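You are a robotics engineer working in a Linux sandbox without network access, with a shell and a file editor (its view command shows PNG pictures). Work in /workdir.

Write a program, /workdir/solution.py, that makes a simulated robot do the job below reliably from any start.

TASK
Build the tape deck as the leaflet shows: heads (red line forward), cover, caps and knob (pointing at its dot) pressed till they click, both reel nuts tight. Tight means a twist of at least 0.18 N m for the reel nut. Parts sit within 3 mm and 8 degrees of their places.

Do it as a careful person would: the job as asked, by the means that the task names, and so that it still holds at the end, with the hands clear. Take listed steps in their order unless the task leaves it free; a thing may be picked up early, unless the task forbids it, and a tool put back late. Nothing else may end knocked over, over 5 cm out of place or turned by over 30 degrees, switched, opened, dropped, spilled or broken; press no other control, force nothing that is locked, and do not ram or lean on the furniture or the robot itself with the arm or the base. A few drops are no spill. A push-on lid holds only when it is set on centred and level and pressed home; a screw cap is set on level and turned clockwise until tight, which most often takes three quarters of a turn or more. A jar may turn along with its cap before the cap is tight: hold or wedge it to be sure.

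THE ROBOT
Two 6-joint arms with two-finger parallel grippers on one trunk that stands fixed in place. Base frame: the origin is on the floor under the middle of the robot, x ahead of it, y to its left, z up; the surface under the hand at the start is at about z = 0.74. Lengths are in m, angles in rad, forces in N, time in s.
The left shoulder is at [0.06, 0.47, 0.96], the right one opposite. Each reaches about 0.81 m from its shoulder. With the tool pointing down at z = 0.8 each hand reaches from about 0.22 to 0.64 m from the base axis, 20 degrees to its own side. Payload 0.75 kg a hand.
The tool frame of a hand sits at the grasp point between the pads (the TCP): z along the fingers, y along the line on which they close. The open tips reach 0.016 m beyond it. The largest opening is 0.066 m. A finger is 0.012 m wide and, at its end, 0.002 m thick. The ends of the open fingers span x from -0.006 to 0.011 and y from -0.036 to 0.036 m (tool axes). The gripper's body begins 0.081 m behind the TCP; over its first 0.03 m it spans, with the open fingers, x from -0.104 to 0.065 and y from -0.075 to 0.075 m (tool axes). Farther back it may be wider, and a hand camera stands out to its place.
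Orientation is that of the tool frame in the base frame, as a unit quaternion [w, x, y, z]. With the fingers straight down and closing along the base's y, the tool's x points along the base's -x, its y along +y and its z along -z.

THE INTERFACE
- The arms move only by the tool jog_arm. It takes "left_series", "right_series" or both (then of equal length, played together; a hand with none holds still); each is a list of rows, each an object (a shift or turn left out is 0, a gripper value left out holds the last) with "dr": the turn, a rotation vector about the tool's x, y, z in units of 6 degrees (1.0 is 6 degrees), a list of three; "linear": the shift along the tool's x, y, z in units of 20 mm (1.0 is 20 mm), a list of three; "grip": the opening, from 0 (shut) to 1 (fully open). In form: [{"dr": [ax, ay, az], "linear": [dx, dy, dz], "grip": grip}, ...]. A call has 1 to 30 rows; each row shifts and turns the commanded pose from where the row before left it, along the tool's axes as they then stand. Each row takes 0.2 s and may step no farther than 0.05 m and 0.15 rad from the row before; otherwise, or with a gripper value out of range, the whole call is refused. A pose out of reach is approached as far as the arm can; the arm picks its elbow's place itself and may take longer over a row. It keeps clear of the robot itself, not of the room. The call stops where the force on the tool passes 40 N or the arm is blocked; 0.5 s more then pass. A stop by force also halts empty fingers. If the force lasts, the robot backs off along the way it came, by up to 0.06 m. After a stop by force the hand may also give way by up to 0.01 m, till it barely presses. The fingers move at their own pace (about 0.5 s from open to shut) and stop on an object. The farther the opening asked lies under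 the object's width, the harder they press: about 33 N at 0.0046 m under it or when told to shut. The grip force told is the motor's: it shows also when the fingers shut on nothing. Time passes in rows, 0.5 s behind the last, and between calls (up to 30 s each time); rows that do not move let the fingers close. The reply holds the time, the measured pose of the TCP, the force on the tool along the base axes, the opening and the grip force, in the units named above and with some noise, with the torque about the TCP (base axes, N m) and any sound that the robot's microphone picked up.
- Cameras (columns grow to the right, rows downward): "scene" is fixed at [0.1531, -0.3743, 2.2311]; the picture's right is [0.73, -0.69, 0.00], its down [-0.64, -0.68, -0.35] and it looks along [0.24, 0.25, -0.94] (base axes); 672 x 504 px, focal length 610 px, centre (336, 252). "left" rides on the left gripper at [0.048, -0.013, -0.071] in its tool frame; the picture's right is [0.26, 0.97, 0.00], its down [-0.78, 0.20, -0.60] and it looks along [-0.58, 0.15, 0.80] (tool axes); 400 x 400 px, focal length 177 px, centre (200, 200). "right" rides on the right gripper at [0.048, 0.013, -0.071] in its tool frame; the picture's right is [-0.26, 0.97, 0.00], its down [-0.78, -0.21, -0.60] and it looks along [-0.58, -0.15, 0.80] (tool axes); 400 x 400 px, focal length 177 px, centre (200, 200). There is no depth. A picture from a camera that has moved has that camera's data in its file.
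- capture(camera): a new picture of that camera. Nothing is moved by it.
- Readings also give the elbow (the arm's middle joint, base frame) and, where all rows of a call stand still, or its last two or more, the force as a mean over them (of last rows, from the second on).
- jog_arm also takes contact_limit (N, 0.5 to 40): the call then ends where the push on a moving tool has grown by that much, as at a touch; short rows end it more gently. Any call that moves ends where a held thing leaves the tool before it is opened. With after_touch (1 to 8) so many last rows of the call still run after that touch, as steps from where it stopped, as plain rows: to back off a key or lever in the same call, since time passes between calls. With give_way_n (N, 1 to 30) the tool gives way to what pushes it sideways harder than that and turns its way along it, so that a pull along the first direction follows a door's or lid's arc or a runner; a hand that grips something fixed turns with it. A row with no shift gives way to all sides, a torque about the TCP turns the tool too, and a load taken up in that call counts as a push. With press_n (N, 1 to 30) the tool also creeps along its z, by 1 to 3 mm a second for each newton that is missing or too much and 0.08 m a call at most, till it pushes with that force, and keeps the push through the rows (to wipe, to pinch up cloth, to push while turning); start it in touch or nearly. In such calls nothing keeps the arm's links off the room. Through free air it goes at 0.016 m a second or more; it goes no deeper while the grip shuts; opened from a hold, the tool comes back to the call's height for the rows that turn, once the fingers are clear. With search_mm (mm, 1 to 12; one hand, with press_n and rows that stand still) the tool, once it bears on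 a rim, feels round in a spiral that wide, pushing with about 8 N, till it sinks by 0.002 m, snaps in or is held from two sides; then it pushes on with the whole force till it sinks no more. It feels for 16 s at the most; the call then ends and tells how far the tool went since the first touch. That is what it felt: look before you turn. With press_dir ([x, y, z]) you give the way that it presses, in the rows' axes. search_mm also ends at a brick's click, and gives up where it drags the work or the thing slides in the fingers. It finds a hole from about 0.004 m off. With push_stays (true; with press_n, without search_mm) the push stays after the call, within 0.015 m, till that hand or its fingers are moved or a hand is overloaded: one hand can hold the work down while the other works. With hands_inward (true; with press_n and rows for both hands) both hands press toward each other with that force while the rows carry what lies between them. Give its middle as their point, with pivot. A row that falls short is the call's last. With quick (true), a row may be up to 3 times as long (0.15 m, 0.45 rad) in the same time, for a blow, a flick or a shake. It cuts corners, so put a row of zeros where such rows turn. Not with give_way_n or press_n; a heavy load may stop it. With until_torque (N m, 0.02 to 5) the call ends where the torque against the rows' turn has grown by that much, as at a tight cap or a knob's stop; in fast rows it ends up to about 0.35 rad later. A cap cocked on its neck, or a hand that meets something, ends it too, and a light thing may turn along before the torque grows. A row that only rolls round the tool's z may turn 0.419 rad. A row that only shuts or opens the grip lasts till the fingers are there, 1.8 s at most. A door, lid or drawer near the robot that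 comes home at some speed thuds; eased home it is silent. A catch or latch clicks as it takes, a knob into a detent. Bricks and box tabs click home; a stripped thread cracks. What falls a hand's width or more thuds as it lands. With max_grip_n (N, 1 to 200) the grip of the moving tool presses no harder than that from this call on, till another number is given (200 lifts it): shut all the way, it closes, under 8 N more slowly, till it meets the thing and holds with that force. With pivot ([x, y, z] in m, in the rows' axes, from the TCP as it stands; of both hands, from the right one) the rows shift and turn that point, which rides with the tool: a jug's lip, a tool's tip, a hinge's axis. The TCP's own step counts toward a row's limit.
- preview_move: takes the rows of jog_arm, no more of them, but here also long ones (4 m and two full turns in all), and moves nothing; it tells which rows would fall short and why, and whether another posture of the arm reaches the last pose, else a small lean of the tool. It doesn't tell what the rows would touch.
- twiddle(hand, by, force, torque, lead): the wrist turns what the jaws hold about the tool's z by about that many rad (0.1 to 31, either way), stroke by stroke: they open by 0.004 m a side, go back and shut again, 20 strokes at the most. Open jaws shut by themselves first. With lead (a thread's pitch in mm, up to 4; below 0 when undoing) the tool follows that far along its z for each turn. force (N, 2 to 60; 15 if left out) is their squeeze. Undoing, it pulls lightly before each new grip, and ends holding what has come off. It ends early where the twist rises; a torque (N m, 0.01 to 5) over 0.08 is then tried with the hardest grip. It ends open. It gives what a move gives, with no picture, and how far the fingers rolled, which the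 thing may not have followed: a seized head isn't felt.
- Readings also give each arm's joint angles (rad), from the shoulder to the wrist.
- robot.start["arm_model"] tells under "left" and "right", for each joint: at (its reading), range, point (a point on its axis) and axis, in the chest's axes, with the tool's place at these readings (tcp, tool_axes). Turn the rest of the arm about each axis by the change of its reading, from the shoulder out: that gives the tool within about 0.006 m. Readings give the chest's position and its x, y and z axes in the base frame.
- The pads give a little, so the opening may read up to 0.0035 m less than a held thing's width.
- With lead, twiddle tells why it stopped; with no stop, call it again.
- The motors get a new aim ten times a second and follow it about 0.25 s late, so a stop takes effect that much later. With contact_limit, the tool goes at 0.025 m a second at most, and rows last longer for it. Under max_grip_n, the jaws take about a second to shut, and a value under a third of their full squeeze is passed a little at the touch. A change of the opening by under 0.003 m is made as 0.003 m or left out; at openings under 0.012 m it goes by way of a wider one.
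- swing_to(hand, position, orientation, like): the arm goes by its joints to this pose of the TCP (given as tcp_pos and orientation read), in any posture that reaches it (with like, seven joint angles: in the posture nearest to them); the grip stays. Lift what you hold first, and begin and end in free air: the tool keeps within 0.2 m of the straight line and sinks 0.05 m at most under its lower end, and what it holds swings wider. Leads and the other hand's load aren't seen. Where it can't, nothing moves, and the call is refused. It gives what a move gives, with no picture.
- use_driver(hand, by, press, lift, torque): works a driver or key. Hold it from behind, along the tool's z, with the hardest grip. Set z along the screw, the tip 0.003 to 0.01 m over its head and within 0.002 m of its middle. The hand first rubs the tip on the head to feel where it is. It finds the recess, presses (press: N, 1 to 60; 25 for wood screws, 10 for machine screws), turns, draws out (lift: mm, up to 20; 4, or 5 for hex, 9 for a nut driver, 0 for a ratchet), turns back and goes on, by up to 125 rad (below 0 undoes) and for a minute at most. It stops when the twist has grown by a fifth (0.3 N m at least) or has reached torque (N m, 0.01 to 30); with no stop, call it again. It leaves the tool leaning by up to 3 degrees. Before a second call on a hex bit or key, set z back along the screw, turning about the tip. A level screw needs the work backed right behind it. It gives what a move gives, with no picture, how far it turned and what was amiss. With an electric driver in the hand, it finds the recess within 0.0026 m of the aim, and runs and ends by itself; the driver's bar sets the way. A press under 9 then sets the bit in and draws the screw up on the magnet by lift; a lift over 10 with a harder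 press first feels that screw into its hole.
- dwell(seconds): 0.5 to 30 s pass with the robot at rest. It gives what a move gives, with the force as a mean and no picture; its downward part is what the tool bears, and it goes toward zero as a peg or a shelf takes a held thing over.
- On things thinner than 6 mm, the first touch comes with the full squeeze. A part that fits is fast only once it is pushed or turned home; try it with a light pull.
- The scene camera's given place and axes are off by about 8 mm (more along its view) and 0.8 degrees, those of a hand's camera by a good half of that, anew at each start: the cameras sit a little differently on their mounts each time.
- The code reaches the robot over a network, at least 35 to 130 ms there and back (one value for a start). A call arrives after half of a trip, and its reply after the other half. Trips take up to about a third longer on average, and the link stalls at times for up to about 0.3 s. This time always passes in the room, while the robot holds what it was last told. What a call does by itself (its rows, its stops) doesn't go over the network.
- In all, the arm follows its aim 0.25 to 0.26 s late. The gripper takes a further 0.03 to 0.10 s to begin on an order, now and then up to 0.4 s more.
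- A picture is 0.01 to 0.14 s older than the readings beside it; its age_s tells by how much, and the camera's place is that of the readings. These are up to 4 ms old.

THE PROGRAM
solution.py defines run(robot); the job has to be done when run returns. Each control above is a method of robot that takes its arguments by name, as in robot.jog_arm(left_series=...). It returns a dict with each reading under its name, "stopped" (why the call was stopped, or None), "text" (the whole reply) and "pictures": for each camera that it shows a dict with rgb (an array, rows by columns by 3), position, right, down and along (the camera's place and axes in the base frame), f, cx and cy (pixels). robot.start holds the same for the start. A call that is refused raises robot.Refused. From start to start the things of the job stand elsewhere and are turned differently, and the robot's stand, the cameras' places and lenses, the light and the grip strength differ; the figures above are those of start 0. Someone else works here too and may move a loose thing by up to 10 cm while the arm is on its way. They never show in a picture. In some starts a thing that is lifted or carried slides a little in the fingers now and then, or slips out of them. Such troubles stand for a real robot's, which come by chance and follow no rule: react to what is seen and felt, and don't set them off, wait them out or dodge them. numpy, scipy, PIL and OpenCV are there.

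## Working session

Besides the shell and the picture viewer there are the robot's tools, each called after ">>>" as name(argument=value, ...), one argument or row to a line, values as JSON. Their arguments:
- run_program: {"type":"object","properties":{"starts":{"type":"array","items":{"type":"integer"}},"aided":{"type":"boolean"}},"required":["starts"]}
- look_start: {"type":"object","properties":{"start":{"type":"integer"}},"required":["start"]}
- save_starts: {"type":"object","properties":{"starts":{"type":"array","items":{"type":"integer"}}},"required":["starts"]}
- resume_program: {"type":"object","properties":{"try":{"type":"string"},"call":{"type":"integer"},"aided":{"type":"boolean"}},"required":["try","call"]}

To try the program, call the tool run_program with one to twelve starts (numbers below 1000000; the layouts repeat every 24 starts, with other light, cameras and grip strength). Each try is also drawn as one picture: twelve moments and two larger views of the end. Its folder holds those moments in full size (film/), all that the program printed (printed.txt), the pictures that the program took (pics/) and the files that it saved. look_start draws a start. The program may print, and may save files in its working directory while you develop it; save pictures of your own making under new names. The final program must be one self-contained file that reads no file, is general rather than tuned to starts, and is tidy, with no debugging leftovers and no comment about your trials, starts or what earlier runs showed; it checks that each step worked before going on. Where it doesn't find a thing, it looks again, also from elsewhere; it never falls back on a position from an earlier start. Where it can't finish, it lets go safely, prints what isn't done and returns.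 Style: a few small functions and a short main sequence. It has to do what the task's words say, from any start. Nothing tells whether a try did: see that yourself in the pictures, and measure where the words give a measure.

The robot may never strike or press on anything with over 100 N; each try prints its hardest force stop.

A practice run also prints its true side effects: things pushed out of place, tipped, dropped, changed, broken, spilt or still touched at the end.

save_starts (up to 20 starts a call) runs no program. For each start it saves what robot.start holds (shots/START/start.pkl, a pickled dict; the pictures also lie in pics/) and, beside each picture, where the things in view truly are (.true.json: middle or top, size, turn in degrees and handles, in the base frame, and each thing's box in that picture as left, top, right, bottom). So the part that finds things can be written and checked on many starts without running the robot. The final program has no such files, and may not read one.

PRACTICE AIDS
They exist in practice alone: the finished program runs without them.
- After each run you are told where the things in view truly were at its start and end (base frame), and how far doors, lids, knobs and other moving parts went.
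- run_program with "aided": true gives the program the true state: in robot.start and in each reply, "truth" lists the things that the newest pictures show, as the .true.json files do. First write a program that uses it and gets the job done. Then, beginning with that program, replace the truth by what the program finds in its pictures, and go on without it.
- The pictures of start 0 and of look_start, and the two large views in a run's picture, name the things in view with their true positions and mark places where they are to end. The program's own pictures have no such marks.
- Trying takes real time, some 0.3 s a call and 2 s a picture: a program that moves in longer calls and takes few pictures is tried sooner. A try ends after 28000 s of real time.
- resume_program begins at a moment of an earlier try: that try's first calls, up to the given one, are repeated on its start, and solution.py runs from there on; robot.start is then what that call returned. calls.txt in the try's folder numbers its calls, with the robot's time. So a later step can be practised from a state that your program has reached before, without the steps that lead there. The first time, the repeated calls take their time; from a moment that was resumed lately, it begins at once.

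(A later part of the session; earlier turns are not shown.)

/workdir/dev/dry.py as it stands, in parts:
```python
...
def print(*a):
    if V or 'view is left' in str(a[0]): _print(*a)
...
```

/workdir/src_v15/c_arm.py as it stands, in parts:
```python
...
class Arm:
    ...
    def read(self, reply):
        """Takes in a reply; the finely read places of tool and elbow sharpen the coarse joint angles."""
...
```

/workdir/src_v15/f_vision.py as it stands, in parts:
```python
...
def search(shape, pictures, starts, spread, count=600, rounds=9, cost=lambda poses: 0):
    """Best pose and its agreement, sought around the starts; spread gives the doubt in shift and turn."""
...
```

>>> run_program(
  starts=[16,40,64,14,38,134,22,142,11,13,20,23],
)

```text
start 16: the program ran to its end; ended at 2840 s after 1396 calls; force stops 0; side effects: none; picture: runs/048_start16/film.png
truly, at the start (base frame, m): reel table middle [0.631, 0.295, 0.748], turned -91.0 degrees; full reel middle [0.564, 0.186, 0.782], turned -102.0 degrees; reel table middle [0.715, -0.494, 0.748], turned -112.0 degrees; empty reel middle [0.544, -0.457, 0.782], turned -83.0 degrees; roller spacer middle [0.711, 0.212, 0.745], turned -9.0 degrees; guide roller middle [0.648, -0.207, 0.747], turned -26.0 degrees; roller spacer middle [0.422, 0.198, 0.757], turned 145.0 degrees; guide roller middle [0.33, -0.402, 0.753], turned 22.0 degrees; roller spacer middle [0.266, 0.18, 0.745], turned 175.0 degrees; pinch roller middle [0.509, -0.639, 0.747], turned 112.0 degrees; reel nut middle [0.396, -0.599, 0.754], turned -10.0 degrees; reel nut middle [0.498, -0.537, 0.749], turned -77.0 degrees; roller cap middle [0.303, -0.362, 0.746], turned 4.0 degrees; roller cap middle [0.278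, -0.486, 0.746], turned 116.0 degrees; roller cap middle [0.319, -0.466, 0.746], turned 4.0 degrees; erase head middle [0.619, 0.086, 0.75], turned 80.0 degrees
truly, at the end (base frame, m): reel table middle [0.631, 0.295, 0.748], turned -91.0 degrees; full reel middle [0.563, 0.187, 0.782], turned -100.0 degrees; reel table middle [0.715, -0.494, 0.748], turned -112.0 degrees; empty reel middle [0.544, -0.457, 0.782], turned -83.0 degrees; roller spacer middle [0.711, 0.212, 0.745], turned -9.0 degrees; guide roller middle [0.428, -0.013, 0.832], turned 67.0 degrees; guide roller middle [0.33, -0.402, 0.753], turned 22.0 degrees; roller spacer middle [0.266, 0.18, 0.745], turned 175.0 degrees; pinch roller middle [0.509, -0.639, 0.747], turned 112.0 degrees; reel nut middle [0.396, -0.599, 0.754], turned -10.0 degrees; reel nut middle [0.498, -0.537, 0.749], turned -77.0 degrees; roller cap middle [0.303, -0.362, 0.746], turned 4.0 degrees; roller cap middle [0.278, -0.486, 0.746], turned 116.0 degrees; roller cap middle [0.319, -0.466, 0.746], turned 4.0 degrees; erase head middle [0.69, 0.041, 0.75], turned 79.0 degrees; head cover middle [0.397, -0.138, 0.833], turned -91.0 degrees
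FAILED 0 dev time limit

start 40: the program ran to its end; ended at 2452 s after 1296 calls; force stops 0; side effects: none; picture: runs/048_start40/film.png
truly, at the start (base frame, m): reel table middle [0.631, 0.295, 0.748], turned -91.0 degrees; full reel middle [0.564, 0.186, 0.782], turned -102.0 degrees; reel table middle [0.715, -0.494, 0.748], turned -112.0 degrees; empty reel middle [0.544, -0.457, 0.782], turned -83.0 degrees; roller spacer middle [0.711, 0.212, 0.745], turned -9.0 degrees; guide roller middle [0.648, -0.207, 0.747], turned -26.0 degrees; roller spacer middle [0.422, 0.198, 0.757], turned 145.0 degrees; guide roller middle [0.33, -0.402, 0.753], turned 22.0 degrees; roller spacer middle [0.266, 0.18, 0.745], turned 175.0 degrees; pinch roller middle [0.509, -0.639, 0.747], turned 112.0 degrees; reel nut middle [0.396, -0.599, 0.754], turned -10.0 degrees; reel nut middle [0.498, -0.537, 0.749], turned -77.0 degrees; roller cap middle [0.303, -0.362, 0.746], turned 4.0 degrees; roller cap middle [0.278, -0.486, 0.746], turned 116.0 degrees; roller cap middle [0.319, -0.466, 0.746], turned 4.0 degrees; erase head middle [0.619, 0.086, 0.75], turned 80.0 degrees
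truly, at the end (base frame, m): reel table middle [0.631, 0.295, 0.748], turned -91.0 degrees; full reel middle [0.564, 0.187, 0.782], turned -109.0 degrees; reel table middle [0.715, -0.494, 0.748], turned -112.0 degrees; empty reel middle [0.544, -0.457, 0.782], turned -83.0 degrees; roller spacer middle [0.711, 0.212, 0.745], turned -9.0 degrees; guide roller middle [0.43, -0.017, 0.832], turned -27.0 degrees; roller spacer middle [0.431, -0.016, 0.82], turned -46.0 degrees; guide roller middle [0.33, -0.402, 0.753], turned 22.0 degrees; roller spacer middle [0.266, 0.18, 0.745], turned 175.0 degrees; pinch roller middle [0.509, -0.639, 0.747], turned 112.0 degrees; reel nut middle [0.396, -0.599, 0.754], turned -10.0 degrees; reel nut middle [0.498, -0.537, 0.749], turned -77.0 degrees; roller cap middle [0.303, -0.362, 0.746], turned 4.0 degrees; roller cap middle [0.278, -0.486, 0.746], turned 116.0 degrees; roller cap middle [0.319, -0.466, 0.746], turned 4.0 degrees; erase head middle [0.692, 0.027, 0.75], turned 71.0 degrees
FAILED 0 dev time limit

start 64: the program ran to its end; ended at 1713 s after 923 calls; force stops 0; side effects: none; picture: runs/048_start64/film.png
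truly, at the start (base frame, m): reel table middle [0.631, 0.295, 0.748], turned -91.0 degrees; full reel middle [0.564, 0.187, 0.782], turned -102.0 degrees; reel table middle [0.715, -0.494, 0.748], turned -112.0 degrees; empty reel middle [0.544, -0.457, 0.782], turned -83.0 degrees; roller spacer middle [0.71, 0.212, 0.745], turned -9.0 degrees; guide roller middle [0.648, -0.207, 0.747], turned -26.0 degrees; roller spacer middle [0.422, 0.199, 0.757], turned 145.0 degrees; guide roller middle [0.33, -0.402, 0.753], turned 22.0 degrees; roller spacer middle [0.266, 0.18, 0.745], turned 175.0 degrees; pinch roller middle [0.509, -0.639, 0.747], turned 113.0 degrees; reel nut middle [0.396, -0.599, 0.754], turned -10.0 degrees; reel nut middle [0.498, -0.537, 0.749], turned -77.0 degrees; roller cap middle [0.303, -0.362, 0.746], turned 4.0 degrees; roller cap middle [0.278, -0.486, 0.746], turned 116.0 degrees; roller cap middle [0.319, -0.466, 0.746], turned 4.0 degrees; erase head middle [0.619, 0.087, 0.75], turned 80.0 degrees
truly, at the end (base frame, m): reel table middle [0.631, 0.295, 0.748], turned -91.0 degrees; full reel middle [0.564, 0.187, 0.782], turned -102.0 degrees; reel table middle [0.715, -0.494, 0.748], turned -112.0 degrees; empty reel middle [0.544, -0.457, 0.782], turned -83.0 degrees; roller spacer middle [0.71, 0.212, 0.745], turned -9.0 degrees; guide roller middle [0.427, -0.015, 0.832], turned -67.0 degrees; roller spacer middle [0.427, -0.015, 0.82], turned 166.0 degrees; guide roller middle [0.33, -0.402, 0.753], turned 22.0 degrees; roller spacer middle [0.266, 0.18, 0.745], turned 175.0 degrees; pinch roller middle [0.509, -0.639, 0.747], turned 113.0 degrees; reel nut middle [0.396, -0.599, 0.754], turned -10.0 degrees; reel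 nut middle [0.498, -0.537, 0.749], turned -77.0 degrees; roller cap middle [0.303, -0.362, 0.746], turned 4.0 degrees; roller cap middle [0.319, -0.466, 0.746], turned 4.0 degrees; head cover middle [0.398, -0.141, 0.833], turned -90.0 degrees; speed knob middle [0.364, -0.027, 0.825], turned -95.0 degrees

start 14: the program ran to its end; ended at 1218 s after 564 calls; force stops 0; side effects: none; picture: runs/048_start14/film.png
truly, at the start (base frame, m): reel table middle [0.688, 0.336, 0.748], turned 55.0 degrees; full reel middle [0.523, 0.32, 0.782], turned -116.0 degrees; reel table middle [0.475, -0.472, 0.748], turned 90.0 degrees; empty reel middle [0.548, -0.288, 0.782], turned -69.0 degrees; roller spacer middle [0.615, 0.23, 0.745], turned 149.0 degrees; guide roller middle [0.609, -0.144, 0.747], turned 6.0 degrees; roller spacer middle [0.62, 0.109, 0.745], turned -125.0 degrees; guide roller middle [0.461, -0.367, 0.747], turned -30.0 degrees; roller spacer middle [0.377, 0.286, 0.747], turned 83.0 degrees; pinch roller middle [0.417, -0.478, 0.747], turned -6.0 degrees; reel nut middle [0.379, -0.431, 0.754], turned 30.0 degrees; roller cap middle [0.229, -0.133, 0.746], turned 155.0 degrees; roller cap middle [0.236, -0.293, 0.746], turned -66.0 degrees; roller cap middle [0.23, -0.357, 0.746], turned -14.0 degrees; erase head middle [0.432, 0.237, 0.75], turned 89.0 degrees; record head middle [0.605, 0.313, 0.75], turned 11.0 degrees
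truly, at the end (base frame, m): reel table middle [0.688, 0.336, 0.748], turned 55.0 degrees; full reel middle [0.523, 0.32, 0.782], turned -116.0 degrees; reel table middle [0.475, -0.472, 0.748], turned 90.0 degrees; empty reel middle [0.548, -0.288, 0.782], turned -69.0 degrees; roller spacer middle [0.615, 0.23, 0.745], turned 149.0 degrees; guide roller middle [0.385, 0.138, 0.832], turned 13.0 degrees; roller spacer middle [0.62, 0.109, 0.745], turned -125.0 degrees; guide roller middle [0.461, -0.367, 0.747], turned -30.0 degrees; pinch roller middle [0.417, -0.478, 0.747], turned -6.0 degrees; reel nut middle [0.261, -0.446, 0.749], turned -118.0 degrees; reel nut middle [0.379, -0.431, 0.754], turned 30.0 degrees; roller cap middle [0.229, -0.133, 0.746], turned 155.0 degrees; roller cap middle [0.236, -0.293, 0.746], turned -66.0 degrees; roller cap middle [0.23, -0.357, 0.746], turned -14.0 degrees; head cover middle [0.357, 0.012, 0.833], turned -90.0 degrees; speed knob middle [0.322, 0.125, 0.825], turned -91.0 degrees

start 38: the program ran to its end; ended at 1353 s after 583 calls; force stops 0; side effects: none; picture: runs/048_start38/film.png
truly, at the start (base frame, m): reel table middle [0.688, 0.336, 0.748], turned 55.0 degrees; full reel middle [0.523, 0.321, 0.782], turned -116.0 degrees; reel table middle [0.475, -0.472, 0.748], turned 90.0 degrees; empty reel middle [0.548, -0.288, 0.782], turned -69.0 degrees; roller spacer middle [0.615, 0.23, 0.745], turned 149.0 degrees; guide roller middle [0.609, -0.144, 0.747], turned 6.0 degrees; roller spacer middle [0.62, 0.109, 0.745], turned -125.0 degrees; guide roller middle [0.461, -0.367, 0.747], turned -30.0 degrees; roller spacer middle [0.377, 0.286, 0.747], turned 83.0 degrees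; pinch roller middle [0.417, -0.478, 0.747], turned -6.0 degrees; reel nut middle [0.261, -0.446, 0.749], turned -118.0 degrees; reel nut middle [0.379, -0.431, 0.754], turned 30.0 degrees; roller cap middle [0.229, -0.133, 0.746], turned 155.0 degrees; roller cap middle [0.236, -0.293, 0.746], turned -66.0 degrees; roller cap middle [0.23, -0.357, 0.746], turned -14.0 degrees; erase head middle [0.432, 0.237, 0.75], turned 89.0 degrees
truly, at the end (base frame, m): reel table middle [0.688, 0.336, 0.748], turned 55.0 degrees; full reel middle [0.523, 0.321, 0.782], turned -116.0 degrees; reel table middle [0.475, -0.472, 0.748], turned 90.0 degrees; empty reel middle [0.548, -0.288, 0.782], turned -69.0 degrees; roller spacer middle [0.615, 0.23, 0.745], turned 149.0 degrees; guide roller middle [0.385, 0.138, 0.832], turned 14.0 degrees; roller spacer middle [0.62, 0.109, 0.745], turned -125.0 degrees; guide roller middle [0.461, -0.367, 0.747], turned -30.0 degrees; pinch roller middle [0.417, -0.478, 0.747], turned -6.0 degrees; reel nut middle [0.261, -0.446, 0.749], turned -118.0 degrees; reel nut middle [0.379, -0.431, 0.754], turned 30.0 degrees; roller cap middle [0.229, -0.133, 0.746], turned 155.0 degrees; roller cap middle [0.236, -0.293, 0.746], turned -66.0 degrees; roller cap middle [0.23, -0.357, 0.746], turned -14.0 degrees; head cover middle [0.357, 0.012, 0.833], turned -90.0 degrees; speed knob middle [0.322, 0.125, 0.825], turned -89.0 degrees

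start 134: the program ran to its end; ended at 1211 s after 551 calls; force stops 0; side effects: none; picture: runs/048_start134/film.png
truly, at the start (base frame, m): reel table middle [0.688, 0.336, 0.748], turned 55.0 degrees; full reel middle [0.523, 0.32, 0.782], turned -116.0 degrees; reel table middle [0.475, -0.472, 0.748], turned 90.0 degrees; empty reel middle [0.548, -0.288, 0.782], turned -69.0 degrees; roller spacer middle [0.615, 0.23, 0.745], turned 149.0 degrees; guide roller middle [0.609, -0.144, 0.747], turned 6.0 degrees; roller spacer middle [0.62, 0.109, 0.745], turned -125.0 degrees; guide roller middle [0.461, -0.367, 0.747], turned -30.0 degrees; roller spacer middle [0.377, 0.286, 0.747], turned 83.0 degrees; pinch roller middle [0.417, -0.478, 0.747], turned -6.0 degrees; reel nut middle [0.261, -0.446, 0.749], turned -118.0 degrees; reel nut middle [0.379, -0.431, 0.754], turned 30.0 degrees; roller cap middle [0.229, -0.133, 0.746], turned 155.0 degrees; roller cap middle [0.236, -0.293, 0.746], turned -66.0 degrees; erase head middle [0.432, 0.237, 0.75], turned 89.0 degrees; record head middle [0.605, 0.313, 0.75], turned 11.0 degrees
truly, at the end (base frame, m): reel table middle [0.688, 0.336, 0.748], turned 55.0 degrees; full reel middle [0.523, 0.32, 0.782], turned -116.0 degrees; reel table middle [0.475, -0.472, 0.748], turned 90.0 degrees; empty reel middle [0.548, -0.288, 0.782], turned -69.0 degrees; roller spacer middle [0.615, 0.23, 0.745], turned 149.0 degrees; guide roller middle [0.385, 0.138, 0.832], turned 14.0 degrees; roller spacer middle [0.385, 0.138, 0.82], turned 142.0 degrees; guide roller middle [0.461, -0.367, 0.747], turned -30.0 degrees; roller spacer middle [0.377, 0.286, 0.747], turned 83.0 degrees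; pinch roller middle [0.417, -0.478, 0.747], turned -6.0 degrees; reel nut middle [0.261, -0.446, 0.749], turned -118.0 degrees; reel nut middle [0.379, -0.431, 0.754], turned 30.0 degrees; roller cap middle [0.229, -0.133, 0.746], turned 155.0 degrees; roller cap middle [0.236, -0.293, 0.746], turned -66.0 degrees; roller cap middle [0.23, -0.357, 0.746], turned -14.0 degrees; head cover middle [0.357, 0.012, 0.833], turned -90.0 degrees

start 22: the program ran to its end; ended at 33 s after 18 calls; force stops 0; side effects: none; picture: runs/048_start22/film.png
truly, at the start (base frame, m): reel table middle [0.597, 0.355, 0.748], turned -109.0 degrees; full reel middle [0.695, 0.227, 0.782], turned -101.0 degrees; reel table middle [0.684, -0.503, 0.748], turned -78.0 degrees; empty reel middle [0.663, -0.327, 0.782], turned -69.0 degrees; roller spacer middle [0.375, -0.048, 0.745], turned 33.0 degrees; guide roller middle [0.373, -0.179, 0.747], turned -128.0 degrees; roller spacer middle [0.483, 0.244, 0.757], turned 73.0 degrees; guide roller middle [0.634, -0.409, 0.747], turned 116.0 degrees; roller spacer middle [0.419, 0.309, 0.757], turned 162.0 degrees; pinch roller middle [0.413, -0.37, 0.747], turned -106.0 degrees; reel nut middle [0.443, -0.514, 0.749], turned -95.0 degrees; reel nut middle [0.55, -0.509, 0.761], turned 177.0 degrees; roller cap middle [0.378, -0.268, 0.746], turned 173.0 degrees; roller cap middle [0.491, -0.372, 0.758], turned -63.0 degrees; roller cap middle [0.508, -0.433, 0.758], turned -91.0 degrees; erase head middle [0.458, 0.212, 0.758], turned -92.0 degrees
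truly, at the end (base frame, m): reel table middle [0.597, 0.355, 0.748], turned -109.0 degrees; full reel middle [0.695, 0.227, 0.782], turned -101.0 degrees; reel table middle [0.684, -0.503, 0.748], turned -78.0 degrees; empty reel middle [0.663, -0.327, 0.782], turned -69.0 degrees; roller spacer middle [0.375, -0.048, 0.745], turned 33.0 degrees; guide roller middle [0.373, -0.179, 0.747], turned -128.0 degrees; roller spacer middle [0.483, 0.244, 0.757], turned 73.0 degrees; guide roller middle [0.634, -0.409, 0.747], turned 116.0 degrees; roller spacer middle [0.419, 0.309, 0.757], turned 162.0 degrees; pinch roller middle [0.413, -0.37, 0.747], turned -106.0 degrees; reel nut middle [0.443, -0.514, 0.749], turned -95.0 degrees; reel nut middle [0.55, -0.509, 0.761], turned 177.0 degrees; roller cap middle [0.378, -0.268, 0.746], turned 173.0 degrees; roller cap middle [0.491, -0.372, 0.758], turned -63.0 degrees; roller cap middle [0.508, -0.433, 0.758], turned -91.0 degrees; erase head middle [0.458, 0.212, 0.758], turned -92.0 degrees
CRASH Trouble('the right camera does not agree with its arm')

start 142: the program ran to its end; ended at 1354 s after 607 calls; force stops 0; side effects: none; picture: runs/048_start142/film.png
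truly, at the start (base frame, m): reel table middle [0.597, 0.355, 0.748], turned -109.0 degrees; full reel middle [0.695, 0.227, 0.782], turned -101.0 degrees; reel table middle [0.684, -0.504, 0.748], turned -78.0 degrees; empty reel middle [0.663, -0.327, 0.782], turned -69.0 degrees; roller spacer middle [0.375, -0.048, 0.745], turned 33.0 degrees; guide roller middle [0.373, -0.179, 0.747], turned -128.0 degrees; roller spacer middle [0.483, 0.244, 0.757], turned 73.0 degrees; guide roller middle [0.634, -0.409, 0.747], turned 116.0 degrees; roller spacer middle [0.419, 0.309, 0.757], turned 162.0 degrees; pinch roller middle [0.413, -0.37, 0.747], turned -106.0 degrees; reel nut middle [0.443, -0.514, 0.749], turned -95.0 degrees; reel nut middle [0.55, -0.509, 0.761], turned 177.0 degrees; roller cap middle [0.378, -0.268, 0.746], turned 173.0 degrees; roller cap middle [0.491, -0.372, 0.758], turned -63.0 degrees; roller cap middle [0.507, -0.433, 0.758], turned -91.0 degrees; erase head middle [0.458, 0.212, 0.758], turned -92.0 degrees
truly, at the end (base frame, m): reel table middle [0.597, 0.355, 0.748], turned -109.0 degrees; full reel middle [0.695, 0.227, 0.782], turned -101.0 degrees; reel table middle [0.684, -0.504, 0.748], turned -78.0 degrees; empty reel middle [0.663, -0.327, 0.782], turned -69.0 degrees; guide roller middle [0.535, 0.088, 0.832], turned -45.0 degrees; roller spacer middle [0.469, 0.295, 0.757], turned 84.0 degrees; guide roller middle [0.634, -0.409, 0.747], turned 116.0 degrees; roller spacer middle [0.419, 0.309, 0.757], turned 162.0 degrees; pinch roller middle [0.413, -0.37, 0.747], turned -106.0 degrees; reel nut middle [0.443, -0.514, 0.749], turned -95.0 degrees; reel nut middle [0.55, -0.509, 0.761], turned 177.0 degrees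; roller cap middle [0.378, -0.268, 0.746], turned 173.0 degrees; roller cap middle [0.491, -0.372, 0.758], turned -63.0 degrees; roller cap middle [0.507, -0.433, 0.758], turned -91.0 degrees; head cover middle [0.507, -0.038, 0.833], turned -90.0 degrees; speed knob middle [0.472, 0.075, 0.825], turned -89.0 degrees

start 11: the program ran to its end; ended at 3125 s after 1668 calls; force stops 2, the hardest at 40 N; side effects: none; picture: runs/048_start11/film.png
truly, at the start (base frame, m): reel table middle [0.628, 0.335, 0.748], turned 29.0 degrees; full reel middle [0.626, 0.08, 0.782], turned -111.0 degrees; reel table middle [0.659, -0.709, 0.748], turned 23.0 degrees; empty reel middle [0.619, -0.486, 0.782], turned -64.0 degrees; roller spacer middle [0.569, 0.188, 0.745], turned 166.0 degrees; guide roller middle [0.694, -0.564, 0.747], turned 33.0 degrees; roller spacer middle [0.47, 0.273, 0.745], turned 152.0 degrees; guide roller middle [0.686, -0.439, 0.747], turned 101.0 degrees; roller spacer middle [0.327, -0.022, 0.745], turned 153.0 degrees; pinch roller middle [0.539, -0.607, 0.755], turned 29.0 degrees; reel nut middle [0.363, -0.619, 0.749], turned -152.0 degrees; reel nut middle [0.441, -0.684, 0.749], turned -81.0 degrees; roller cap middle [0.338, -0.349, 0.746], turned 44.0 degrees; roller cap middle [0.427, -0.487, 0.758], turned 71.0 degrees; roller cap middle [0.363, -0.493, 0.746], turned 20.0 degrees; erase head middle [0.549, 0.006, 0.75], turned -134.0 degrees
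truly, at the end (base frame, m): reel table middle [0.628, 0.335, 0.748], turned 29.0 degrees; full reel middle [0.626, 0.08, 0.782], turned -111.0 degrees; reel table middle [0.659, -0.709, 0.748], turned 23.0 degrees; empty reel middle [0.619, -0.486, 0.782], turned -64.0 degrees; roller spacer middle [0.569, 0.188, 0.745], turned 166.0 degrees; guide roller middle [0.694, -0.564, 0.747], turned 33.0 degrees; roller spacer middle [0.47, 0.273, 0.745], turned 152.0 degrees; guide roller middle [0.485, -0.062, 0.832], turned 45.0 degrees; roller spacer middle [0.485, -0.062, 0.82], turned 173.0 degrees; pinch roller middle [0.539, -0.607, 0.755], turned 29.0 degrees; reel nut middle [0.363, -0.619, 0.749], turned -152.0 degrees; reel nut middle [0.441, -0.684, 0.749], turned -81.0 degrees; roller cap middle [0.338, -0.349, 0.746], turned 44.0 degrees; roller cap middle [0.427, -0.487, 0.758], turned 71.0 degrees; roller cap middle [0.363, -0.493, 0.746], turned 20.0 degrees; play head middle [0.471, 0.117, 0.758], turned -87.0 degrees
FAILED 2 the play head does not go home
FAILED 3 dev time limit

start 13: the program ran to its end; ended at 1278 s after 555 calls; force stops 0; side effects: none; picture: runs/048_start13/film.png
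truly, at the start (base frame, m): reel table middle [0.637, 0.329, 0.748], turned 136.0 degrees; full reel middle [0.607, 0.088, 0.782], turned -142.0 degrees; reel table middle [0.347, -0.717, 0.748], turned 77.0 degrees; empty reel middle [0.523, -0.506, 0.782], turned -63.0 degrees; roller spacer middle [0.46, 0.077, 0.745], turned 109.0 degrees; guide roller middle [0.424, -0.57, 0.747], turned -175.0 degrees; roller spacer middle [0.482, 0.183, 0.745], turned 85.0 degrees; guide roller middle [0.51, -0.405, 0.747], turned -143.0 degrees; roller spacer middle [0.248, 0.006, 0.745], turned -64.0 degrees; pinch roller middle [0.321, -0.588, 0.759], turned 127.0 degrees; reel nut middle [0.268, -0.569, 0.749], turned -4.0 degrees; reel nut middle [0.378, -0.605, 0.761], turned -90.0 degrees; roller cap middle [0.234, -0.364, 0.746], turned 75.0 degrees; roller cap middle [0.246, -0.441, 0.746], turned -9.0 degrees; roller cap middle [0.225, -0.551, 0.746], turned -55.0 degrees; erase head middle [0.379, 0.063, 0.758], turned -87.0 degrees
truly, at the end (base frame, m): reel table middle [0.637, 0.329, 0.748], turned 136.0 degrees; full reel middle [0.607, 0.088, 0.782], turned -142.0 degrees; empty reel middle [0.523, -0.506, 0.782], turned -63.0 degrees; roller spacer middle [0.46, 0.077, 0.745], turned 109.0 degrees; guide roller middle [0.424, -0.57, 0.747], turned -175.0 degrees; roller spacer middle [0.482, 0.183, 0.745], turned 85.0 degrees; guide roller middle [0.385, -0.062, 0.832], turned 97.0 degrees; roller spacer middle [0.385, -0.062, 0.82], turned 24.0 degrees; pinch roller middle [0.321, -0.588, 0.759], turned 127.0 degrees; reel nut middle [0.268, -0.569, 0.749], turned -4.0 degrees; reel nut middle [0.378, -0.605, 0.761], turned -90.0 degrees; roller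 cap middle [0.234, -0.364, 0.746], turned 75.0 degrees; roller cap middle [0.246, -0.441, 0.746], turned -9.0 degrees; roller cap middle [0.225, -0.551, 0.746], turned -55.0 degrees; head cover middle [0.357, -0.188, 0.833], turned -90.0 degrees; speed knob middle [0.322, -0.075, 0.825], turned -93.0 degrees

start 20: the program ran to its end; ended at 1375 s after 643 calls; force stops 0; side effects: none; picture: runs/048_start20/film.png
truly, at the start (base frame, m): reel table middle [0.531, 0.272, 0.748], turned -78.0 degrees; full reel middle [0.682, 0.094, 0.782], turned -108.0 degrees; reel table middle [0.65, -0.669, 0.748], turned -169.0 degrees; empty reel middle [0.615, -0.487, 0.782], turned -70.0 degrees; roller spacer middle [0.368, 0.099, 0.745], turned 157.0 degrees; guide roller middle [0.659, -0.412, 0.747], turned 28.0 degrees; roller spacer middle [0.552, 0.332, 0.745], turned -42.0 degrees; guide roller middle [0.576, -0.694, 0.747], turned 154.0 degrees; roller spacer middle [0.607, 0.302, 0.745], turned 6.0 degrees; pinch roller middle [0.486, -0.664, 0.747], turned 121.0 degrees; reel nut middle [0.38, -0.605, 0.761], turned -116.0 degrees; reel nut middle [0.543, -0.589, 0.749], turned 179.0 degrees; roller cap middle [0.441, -0.433, 0.758], turned 154.0 degrees; roller cap middle [0.4, -0.474, 0.758], turned -89.0 degrees; roller cap middle [0.374, -0.539, 0.758], turned -136.0 degrees; erase head middle [0.482, 0.046, 0.758], turned -88.0 degrees
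truly, at the end (base frame, m): reel table middle [0.531, 0.272, 0.748], turned -78.0 degrees; full reel middle [0.685, 0.094, 0.782], turned -107.0 degrees; reel table middle [0.65, -0.669, 0.748], turned -169.0 degrees; empty reel middle [0.615, -0.487, 0.782], turned -70.0 degrees; roller spacer middle [0.485, -0.062, 0.82], turned 50.0 degrees; guide roller middle [0.485, -0.062, 0.832], turned -58.0 degrees; roller spacer middle [0.552, 0.332, 0.745], turned -42.0 degrees; guide roller middle [0.576, -0.694, 0.747], turned 154.0 degrees; roller spacer middle [0.607, 0.302, 0.745], turned 6.0 degrees; pinch roller middle [0.486, -0.664, 0.747], turned 121.0 degrees; reel nut middle [0.38, -0.605, 0.761], turned -116.0 degrees; reel nut middle [0.543, -0.589, 0.749], turned 179.0 degrees; roller cap middle [0.441, -0.433, 0.758], turned 154.0 degrees; roller cap middle [0.4, -0.474, 0.758], turned -89.0 degrees; roller cap middle [0.374, -0.539, 0.758], turned -136.0 degrees; head cover middle [0.457, -0.188, 0.833], turned -90.0 degrees

start 23: the program ran to its end; ended at 1497 s after 664 calls; force stops 0; side effects: none; picture: runs/048_start23/film.png
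truly, at the start (base frame, m): reel table middle [0.725, 0.359, 0.748], turned 104.0 degrees; full reel middle [0.63, 0.19, 0.782], turned -130.0 degrees; reel table middle [0.575, -0.504, 0.748], turned 83.0 degrees; empty reel middle [0.615, -0.385, 0.782], turned -65.0 degrees; roller spacer middle [0.357, -0.041, 0.745], turned 140.0 degrees; guide roller middle [0.522, -0.372, 0.753], turned 76.0 degrees; guide roller middle [0.658, -0.311, 0.747], turned -47.0 degrees; roller spacer middle [0.336, -0.147, 0.745], turned 66.0 degrees; pinch roller middle [0.342, -0.471, 0.747], turned 90.0 degrees; reel nut middle [0.422, -0.536, 0.754], turned -2.0 degrees; reel nut middle [0.495, -0.566, 0.749], turned 145.0 degrees; roller cap middle [0.353, -0.295, 0.746], turned 47.0 degrees; roller cap middle [0.366, -0.414, 0.746], turned 173.0 degrees; roller cap middle [0.465, -0.469, 0.758], turned 108.0 degrees; erase head middle [0.544, 0.124, 0.75], turned 28.0 degrees; record head middle [0.56, 0.272, 0.75], turned -69.0 degrees
truly, at the end (base frame, m): reel table middle [0.725, 0.359, 0.748], turned 104.0 degrees; full reel middle [0.63, 0.19, 0.782], turned -130.0 degrees; reel table middle [0.575, -0.504, 0.748], turned 83.0 degrees; empty reel middle [0.615, -0.385, 0.782], turned -65.0 degrees; guide roller middle [0.522, -0.372, 0.753], turned 76.0 degrees; roller spacer middle [0.564, 0.325, 0.745], turned -31.0 degrees; guide roller middle [0.485, 0.038, 0.832], turned -41.0 degrees; roller spacer middle [0.336, -0.147, 0.745], turned 66.0 degrees; pinch roller middle [0.342, -0.471, 0.747], turned 90.0 degrees; reel nut middle [0.422, -0.536, 0.754], turned -2.0 degrees; reel nut middle [0.495, -0.566, 0.749], turned 145.0 degrees; roller cap middle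 [0.353, -0.295, 0.746], turned 47.0 degrees; roller cap middle [0.366, -0.414, 0.746], turned 173.0 degrees; roller cap middle [0.465, -0.469, 0.758], turned 108.0 degrees; play head middle [0.458, 0.231, 0.758], turned -89.0 degrees; head cover middle [0.457, -0.088, 0.833], turned -90.0 degrees
FAILED 2 the play head does not go home
```

```bash
cd /workdir && cat runs/048_start22/dev.txt | cut -c1-220 | tail -30; cat src/d_calib.py
```

```text
  18    32 Traceback (most recent call last):
  File "solution.py", line 2306, in run
    bench = begin(robot)
  File "solution.py", line 2265, in begin
    job.survey(); save(job, 'stock.pkl'); return job
    ~~~~~~~~~~^^
  File "solution.py", line 1612, in survey
    of_deck += learn_arm(arm, room)
               ~~~~~~~~~^^^^^^^^^^^
  File "solution.py", line 605, in learn_arm
    raise Trouble(f'the {arm.name} camera does not agree with its arm')
<run_path>.Trouble: the right camera does not agree with its arm


# ---------------------------------------------------------------- pictures and calibration

def sample(image, uv):
    """Bilinear look-up; zero outside the picture."""
    flat = np.float32(uv).reshape(-1, uv.shape[-2], 2)
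    values = cv2.remap(image, flat, None, cv2.INTER_LINEAR)
    return values.reshape(uv.shape[:-1] + image.shape[2:])


class Picture:
    """A hand camera's picture, with the arm's state when it was taken."""

    def __init__(self, arm, data):
        self.arm, self.q, self.width = arm, arm.q.copy(), arm.width
        self.raw, self.focal = np.uint8(data['rgb']), data['f']
        self.centre, self.layers = np.array([data['cx'], data['cy']]) - .5, {}
        self.update()

    @property
    def rgb(self):
        return np.float32(self.raw)

    def update(self):
        """Takes the camera's pose from the arm's calibration, and marks what the fingers leave in view."""
        self.camera = self.arm.tool(self.q) @ self.arm.mount()
        self.view, self.up = inv(self.camera), EZ
        self.free = np.ones(self.raw.shape[:2], np.float32)
        for finger in finger_points(self.width):
            uv = self.pixels(place(inv(self.arm.mount()), finger))
            cv2.fillConvexPoly(self.free, cv2.convexHull(np.int32(np.clip(uv, -3000, 3000))), 0)
        self.free = cv2.erode(self.free, np.ones((5, 5)), borderValue=0)

    def forget_paints(self):
        self.layers = {key: made for key, made in self.layers.items() if key[0] == 'edges'}

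    def from_hand(self):
        """Makes the tool's frame the one in which the picture is used."""
        self.camera, self.view, self.up = self.arm.mount(), inv(self.arm.mount()), self.arm.tool(self.q)[2, :3]
        return self

    def pixels(self, points):
        return points[..., :2] / np.maximum(points[..., 2:], .004) * self.focal + self.centre

    def project(self, points):
        return self.pixels(place(self.view, points))


def strokes(corners, count):
    """Points along the given line pieces, with a second point a little further along each."""
    t = np.linspace(.03, .97, count)[:, None]
    return (np.concatenate([a + t * (b - a) for a, b in corners]),
            np.concatenate([a + t * (b - a) + MM * unit(b - a) for a, b in corners]))


PLATE_CORNERS = np.array([[1, 1, 0], [1, -1, 0], [-1, -1, 0], [-1, 1, 0]]) * np.r_[PLATE, 0]
PLATE_EDGES = strokes(np.stack([PLATE_CORNERS, np.roll(PLATE_CORNERS, -1, 0)], 1), 50)
FINGER_LINES = np.array([[(-13.5, 36.5, -15), (-3.5, 33.7, 12.5)], [(-.5, 33.2, 15.8), (6.5, 33, 15.2)],
                         [(6.8, 38.7, 15.5), (10, 45.3, 0)]]) * MM
FINGER_EDGES = strokes([*FINGER_LINES[:, ::-1], *(FINGER_LINES * [1, -1, 1])], 8)


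def find_steps(picture, image, free, view, edges, reach):
    """Where the image steps from bright to dark across the projected edges (dark lies left of their way)."""
    points = place(view, edges[0])
    uv = picture.pixels(points)
    along = unit(picture.pixels(place(view, edges[1])) - uv)
    normal = along[:, ::-1] * [1, -1]
    s = np.arange(-reach - 2, reach + 2.01, .5)
    probes = uv[:, None] + s[:, None] * normal[:, None]
    profile = np.mean([sample(image, probes + k * along[:, None]) for k in (-1, 0, 1)], 0)
    seen = sample(free, probes) > .99
    step = (profile[:, :-4] - profile[:, 4:]) * seen[:, :-4] * seen[:, 4:]
    strong = step * (profile[:, :-4] > 1.4 * profile[:, 4:]) * np.exp(-.5 * (s[2:-2] / reach) ** 2)
    best = np.clip(strong.argmax(1), 2, step.shape[1] - 3)
    peak = np.take_along_axis(step, best[:, None] + np.arange(-2, 3), 1)
    weight = np.maximum(peak - .5 * peak.max(1, keepdims=True), 1e-9)
    offset = s[best + 2] + .5 * weight @ np.arange(-2, 3) / weight.sum(1)
    seen = seen[:, len(s) // 2 - 4] & seen[:, len(s) // 2 + 4] & (points[:, 2] > .02)
    return seen & (peak[:, 2] > 25) & (strong.max(1) > 10), uv + offset[:, None] * normal, normal, seen


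def edge_evidence(picture, image, free, view_of, edges, cal, reach):
    """Normal equations that a picture's edges give for the calibration, and the share of edges that fit."""
    view = view_of(cal)
    good, found, normal, seen = find_steps(picture, image, free, view, edges, reach)
    error, J = slopes(lambda x: ((picture.pixels(place(twist(x) @ view, edges[0][good])) - found[good])
                                 * normal[good]).sum(1), np.zeros(6))
    scale = max(.5, reach / 4)
    weight = 1 / (scale ** 2 + error ** 2)
    H, g = J.T @ (J * weight[:, None]), J.T @ (weight * error)
    wobble = inv(np.eye(6) + H * np.repeat([.15 * MM, .001], 3) ** 2)
    K = slopes(lambda c: untwist(view_of(c) @ inv(view)), cal)[1]
    return K.T @ wobble @ H @ K, K.T @ wobble @ g, (abs(error) < 1).sum() / max(seen.sum(), 20)


def calibrate(arm, pictures, prior, reaches, with_fingers=False):
    """Fits the arm's calibration to the plate's edges (and the fingers'); returns how well the worst picture fits."""
    mean, information = prior[0], inv(prior[1])
    sources = [(p, p.rgb.min(2), p.free, lambda c, p=p: inv(arm.tool(p.q, c) @ arm.mount(c)), PLATE_EDGES) for p in pictures]
    if with_fingers:
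        brightest = np.max([p.rgb.mean(2) for p in pictures], 0)
        sources.append((pictures[0], brightest, np.ones_like(brightest), lambda c: inv(arm.mount(c)), FINGER_EDGES))
    for reach in reaches:
        H, g, fits = zip(*[edge_evidence(*source, arm.cal, reach) for source in sources])
        arm.doubt = inv(information + sum(H))
        arm.cal = arm.cal - arm.doubt @ (sum(g) + information @ (arm.cal - mean))
    for p in pictures:
        p.update()
    return min(fits)


def spot_deck(picture):
    """Shift of the white plate with its dark head block from where the calibration has it."""
    cell = 5 * MM
    x, y = np.meshgrid(np.arange(-90, 91) * cell, np.arange(-110, 111) * cell, indexing='ij')
    uv = picture.project(np.stack([x, y, 0 * x], -1))
    blue, seen = sample(picture.rgb.min(2), uv), sample(picture.free, uv)
    white = (np.clip(blue / np.percentile(blue[seen > .5], 95), .3, .7) - .5) * seen
    x, y = x[55:-55, 70:-70], y[55:-55, 70:-70]
    pattern = np.where((abs(x) < PLATE[0]) & (abs(y) < PLATE[1]), 1., -1.5)
    pattern[(abs(x + .068) < .02) & (abs(y - .012) < .058)] = -3
    score = cv2.filter2D(np.float32(white), -1, np.float32(pattern), borderType=cv2.BORDER_CONSTANT)
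    return np.r_[(np.unravel_index(score.argmax(), score.shape) - np.array([90, 110])) * cell, 0]


def find_deck(arm, room):
    """Finds the deck from high above; returns the picture and the calibration that was assumed before."""
    for side, ahead in ((0, 0), (0, -.08), (.12, 0), (-.12, 0), (0, .08)):
        middle = arm.shoulder - arm.cal[:3]
        arm.travel(arm.aim_camera(np.array([ahead, side, 0]), .42, room), room)
        picture = arm.snap()
        arm.guess_deck(middle + spot_deck(picture))
        prior = arm.cal, arm.doubt
        if calibrate(arm, [picture], prior, (20, 16, 12, 8, 5, 3, 3)) > .6:
            return picture, prior
        arm.guess_deck(middle)
    raise Trouble('the deck is not to be seen')


def plate_colour(pictures):
    """The white plate's colour relative to its green: the cast of light and camera."""
    points = np.stack(grid(np.linspace(0, .12, 8), np.linspace(-.14, .14, 12), [0]), -1)
    colours = np.concatenate([sample(p.rgb, p.project(points))[sample(p.free, p.project(points)) > .9] for p in pictures])
    return np.median(colours / (colours[:, 1:2] + 1), 0)


def learn_arm(arm, room):
    """Looks at the deck with the wrist in many postures, to learn the arm's errors and where the deck is."""
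    first, prior = find_deck(arm, room)
    pictures = [first]
    outward = np.arctan2(*-arm.cal[1::-1])
    for heading, distance, x in ((2.6, .34, 0), (1.7, .3, -.04), (.8, .26, 0), (0, .3, 0), (-.8, .26, -.04), (-1.7, .3, 0), (-2.6, .24, -.04)):
        target = np.array([x, -.04 * arm.side, 0])
        arm.travel(arm.aim_camera(target, distance, room, heading=outward + heading * arm.side), room)
        pictures.append(arm.snap())
        calibrate(arm, pictures[-1:], (arm.cal, arm.doubt), (20, 12, 6))
        calibrate(arm, pictures, prior, (6, 4, 3))
    if calibrate(arm, pictures, prior, (12, 8, 5, 3, 2, 2), with_fingers=True) < .5:
        raise Trouble(f'the {arm.name} camera does not agree with its arm')
    arm.white = plate_colour(pictures)
    return pictures
```

```bash
cd /workdir && cat > dev/t_drags2.py <<'E'
import glob,re,sys,numpy as np
num=lambda s:np.array([float(x) for x in s.split()])
for d in sorted(glob.glob('runs/%s_start*'%sys.argv[1])):
    L=open(d+'/dev.txt').read().split('\n'); last=None
    for i,l in enumerate(L):
        m=re.search(r'-> (.*) \[(.*)\] up \[(.*)\] score (.*)',l)
        if m: last=(m[1],num(m[2]),num(m[3]))
        m=re.search(r'drag (left|right) tool z \[([^]]*)\].* at \[(.*)\] by \[(.*)\] cost',l)
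        if m:
            nxt=None
            for k in L[i+1:]:
                n=re.search(r'-> (.*) \[(.*)\] up \[(.*)\] score (.*)',k)
                if n and n[1]==last[0] and float(n[4])>.6: nxt=(num(n[2]),num(n[3])); break
            at=num(m[3])
            print(d.split('start')[1],'HOOK' if at[2]<0 else 'top ',last[0][:7],last[1].round().astype(int),'up',last[2].round().astype(int),'z',num(m[2]).round(1)[:2],'plan',num(m[4])[:2].round().astype(int),'got',nxt and (nxt[0]-last[1])[:2].round().astype(int),nxt and nxt[1].round().astype(int))
E
python3 dev/t_drags2.py 048 | sed -E 's/ +/ /g; s/\[ /[/g'
```

```text
11 top erase h [26 209 -64] up [0 -1 0] z [0.3 -0.5] plan [-30 0] got [-32 -7] [0 -1 0]
11 HOOK record [18 288 -64] up [0 -1 0] z [0.4 -0.2] plan [8 29] got [16 23] [0 -1 0]
11 HOOK cover [-22 554 -57] up [0 0 1] z [-0. -0.1] plan [-29 -8] got [-40 -11] [0 0 1]
11 HOOK knob [-81 189 -62] up [-1 0 0] z [-0. -0.4] plan [30 0] got [26 -9] [-1 1 0]
11 HOOK spacer [-197 179 -70] up [0 0 1] z [0.1 -0.1] plan [8 29] got [7 27] [0 0 1]
11 top guide r [160 -239 -68] up [0 0 1] z [0.2 0.1] plan [0 30] got [2 0] [0 0 1]
11 top guide r [162 -239 -67] up [0 0 1] z [0.3 -0.2] plan [15 26] got [18 31] [0 0 1]
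13 HOOK cover [21 535 -57] up [0 0 1] z [-0.1 0. ] plan [-26 -15] got [-19 -17] [0 0 1]
13 HOOK knob [-192 250 -66] up [0 0 1] z [-0.1 0. ] plan [29 -8] got [31 -9] [0 0 1]
13 HOOK spacer [-178 206 -70] up [0 0 1] z [-0.1 0. ] plan [15 26] got [13 23] [0 0 1]
13 HOOK guide r [85 -205 -68] up [0 0 1] z [-0. 0.1] plan [-58 -16] got [-56 -11] [0 0 1]
134 HOOK erase h [6 232 -64] up [0 -1 0] z [0.1 -0.1] plan [-21 21] got [-22 24] [0 -1 0]
134 HOOK record [175 313 -64] up [0 -1 0] z [-0.2 -0.4] plan [8 -29] got [6 -30] [0 -1 0]
134 HOOK play he [20 384 -64] up [0 -1 0] z [-0. -0.1] plan [8 29] got [10 28] [0 -1 0]
134 HOOK cover [-8 573 -57] up [0 0 1] z [0. 0.1] plan [30 0] got [24 3] [0 0 1]
134 HOOK knob [-126 219 -54] up [0 0 1] z [0. -0.1] plan [-8 29] got [-5 31] [0 0 1]
134 top spacer [195 109 -70] up [0 0 1] z [0.2 -0.3] plan [0 90] got [11 98] [0 0 1]
134 HOOK guide r [184 -144 -68] up [0 0 1] z [0.2 0.3] plan [0 -30] got [3 -26] [0 0 1]
14 HOOK erase h [6 232 -64] up [0 -1 0] z [0.1 -0.1] plan [-21 21] got [-21 21] [0 -1 0]
14 HOOK record [175 312 -64] up [0 -1 0] z [-0.2 -0.4] plan [8 -29] got [6 -31] [0 -1 0]
14 HOOK play he [20 384 -64] up [0 -1 0] z [-0. -0.1] plan [8 29] got [7 30] [0 -1 0]
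14 HOOK cover [-7 572 -57] up [0 0 1] z [0.1 0.1] plan [30 0] got [23 5] [0 0 1]
14 HOOK knob [-126 219 -54] up [0 0 1] z [0. -0.1] plan [-8 29] got [-4 29] [0 0 1]
14 HOOK spacer [-49 286 -66] up [0 1 0] z [0. -0.3] plan [0 -30] got [-3 -21] [-1 1 0]
14 HOOK guide r [183 -144 -68] up [0 0 1] z [0.2 0.3] plan [0 -30] got [4 -27] [0 0 1]
142 HOOK record [-72 471 -64] up [0 -1 0] z [0.1 -0.1] plan [-15 26] got [-16 28] [0 -1 0]
142 HOOK play he [-5 256 -64] up [0 -1 0] z [0.2 -0.3] plan [-21 21] got [-33 32] [0 -1 0]
142 HOOK cover [8 550 -57] up [0 0 1] z [0.1 -0. ] plan [-26 15] got [-19 7] [0 0 1]
142 HOOK knob [-197 244 -54] up [0 0 1] z [-0. -0.1] plan [8 29] got [9 29] [0 0 1]
142 HOOK spacer [-200 2 -70] up [0 0 1] z [0.1 0. ] plan [15 26] got [6 21] [0 0 1]
142 HOOK guide r [-203 -128 -68] up [0 0 1] z [0.1 -0.1] plan [26 -15] got [27 -17] [0 0 1]
16 top erase h [144 232 -64] up [0 -1 0] z [0.3 -0.4] plan [-21 -21] got [72 -46] [0 -1 0]
16 HOOK record [-20 428 -64] up [0 -1 0] z [-0.1 -0. ] plan [-29 8] got [-29 -2] [0 -1 0]
16 HOOK play he [68 233 -64] up [0 -1 0] z [0.4 -0.1] plan [-42 42] got [-44 47] [0 -1 0]
16 HOOK cover [-77 540 -57] up [0 0 1] z [0.1 0.1] plan [-15 26] got [-15 13] [0 0 1]
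16 HOOK knob [-144 220 -66] up [0 0 1] z [-0. -0.1] plan [-8 29] got [-5 33] [0 0 1]
16 HOOK spacer [-47 349 -58] up [0 0 1] z [-0.1 -0.1] plan [8 29] got [7 26] [0 0 1]
16 top guide r [184 -54 -68] up [0 0 1] z [0.2 0.2] plan [0 -150] got None None
20 HOOK erase h [-42 247 -52] up [-1 0 0] z [0.1 -0.2] plan [-21 -21] got [-9 -10] [0 0 1]
20 HOOK record [38 377 -64] up [0 -1 0] z [0.5 -0.1] plan [-21 21] got [-34 30] [0 -1 0]
20 top play he [90 222 -64] up [0 -1 0] z [0.5 -0.4] plan [-52 30] got [-284 -56] [0 0 1]
20 HOOK cover [-101 537 -57] up [0 0 1] z [0.1 0.1] plan [-30 0] got [-43 -2] [0 0 1]
20 HOOK knob [-189 252 -66] up [0 0 1] z [0. 0.1] plan [0 -30] got [-1 -32] [0 0 1]
20 HOOK spacer [-156 300 -70] up [0 0 1] z [0. 0.1] plan [-8 -29] got [-3 -26] [0 0 1]
20 top guide r [134 -212 -68] up [0 0 1] z [0.2 0.2] plan [30 0] got [2 1] [0 0 1]
20 top guide r [136 -212 -68] up [0 0 1] z [0.2 0.3] plan [-21 21] got [-19 24] [0 0 1]
23 HOOK erase h [15 223 -64] up [0 -1 0] z [0.1 -0.4] plan [-15 26] got [-1 72] [0 -1 0]
23 HOOK record [34 376 -64] up [0 -1 0] z [0.1 0. ] plan [-30 0] got [-30 -2] [0 -1 0]
23 HOOK cover [-135 545 -57] up [0 0 1] z [0.1 -0.1] plan [8 -29] got [4 -24] [0 0 1]
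23 HOOK knob [-142 210 -62] up [0 1 0] z [0. 0.1] plan [-30 0] got [-25 2] [0 1 0]
23 HOOK spacer [-168 59 -70] up [0 0 1] z [0.3 -0. ] plan [-26 15] got [-25 12] [0 0 1]
23 top guide r [133 -211 -68] up [0 0 1] z [0.3 0.1] plan [29 -8] got [23 -1] [0 0 1]
38 HOOK erase h [7 232 -64] up [0 -1 0] z [0.1 -0.1] plan [-21 21] got [-21 25] [0 -1 0]
38 HOOK record [177 313 -64] up [0 -1 0] z [-0.2 -0.4] plan [8 -29] got [5 -33] [0 -1 0]
38 HOOK play he [21 385 -64] up [0 -1 0] z [-0. -0.1] plan [8 29] got [7 30] [0 -1 0]
38 HOOK cover [-6 573 -57] up [0 0 1] z [-0.1 0. ] plan [30 0] got [30 4] [0 0 1]
38 HOOK knob [-124 288 -54] up [0 0 1] z [-0.1 -0.1] plan [21 21] got [21 21] [0 0 1]
38 HOOK spacer [-48 286 -66] up [0 1 0] z [0.1 0. ] plan [0 -30] got [4 -23] [0 1 0]
38 HOOK guide r [185 -143 -68] up [0 0 1] z [0.3 0.2] plan [0 -30] got [1 -29] [0 0 1]
40 top erase h [145 232 -64] up [0 -1 0] z [0.4 -0.3] plan [-26 -15] got [72 -60] [0 -1 0]
40 HOOK record [-15 432 -64] up [0 -1 0] z [0.1 0. ] plan [-29 8] got [-30 7] [0 -1 0]
40 HOOK play he [63 239 -64] up [0 -1 0] z [0.2 -0.3] plan [-52 30] got [-51 35] [0 -1 0]
40 HOOK cover [-85 545 -57] up [0 0 1] z [0.1 -0.1] plan [-15 26] got [-20 20] [0 0 1]
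40 HOOK knob [-149 222 -66] up [0 0 1] z [-0. -0.1] plan [-8 29] got [-3 31] [0 0 1]
40 HOOK spacer [-53 353 -58] up [0 0 1] z [-0.1 -0.1] plan [0 30] got [1 24] [0 0 1]
40 top guide r [183 -46 -68] up [0 0 1] z [0.3 0. ] plan [0 -150] got [9 -53] [0 0 1]
64 top erase h [145 231 -64] up [0 -1 0] z [0.4 -0.3] plan [-21 -21] got [-18 -22] [0 -1 0]
64 HOOK record [-21 426 -64] up [0 -1 0] z [0.1 -0. ] plan [-29 8] got [-27 9] [0 -1 0]
64 HOOK play he [62 230 -64] up [0 -1 0] z [0.2 -0.3] plan [-52 30] got [-55 34] [0 -1 0]
64 HOOK cover [-76 541 -57] up [0 0 1] z [-0. -0.1] plan [-15 26] got [-4 14] [0 0 1]
64 HOOK knob [-150 221 -66] up [0 0 1] z [0. -0.1] plan [0 30] got [-3 31] [0 0 1]
64 HOOK spacer [-50 348 -58] up [0 0 1] z [0. -0.1] plan [0 30] got [1 25] [0 0 1]
64 top guide r [173 -57 -68] up [0 0 1] z [0.2 0.3] plan [0 -150] got [2 69] [0 0 1]
```

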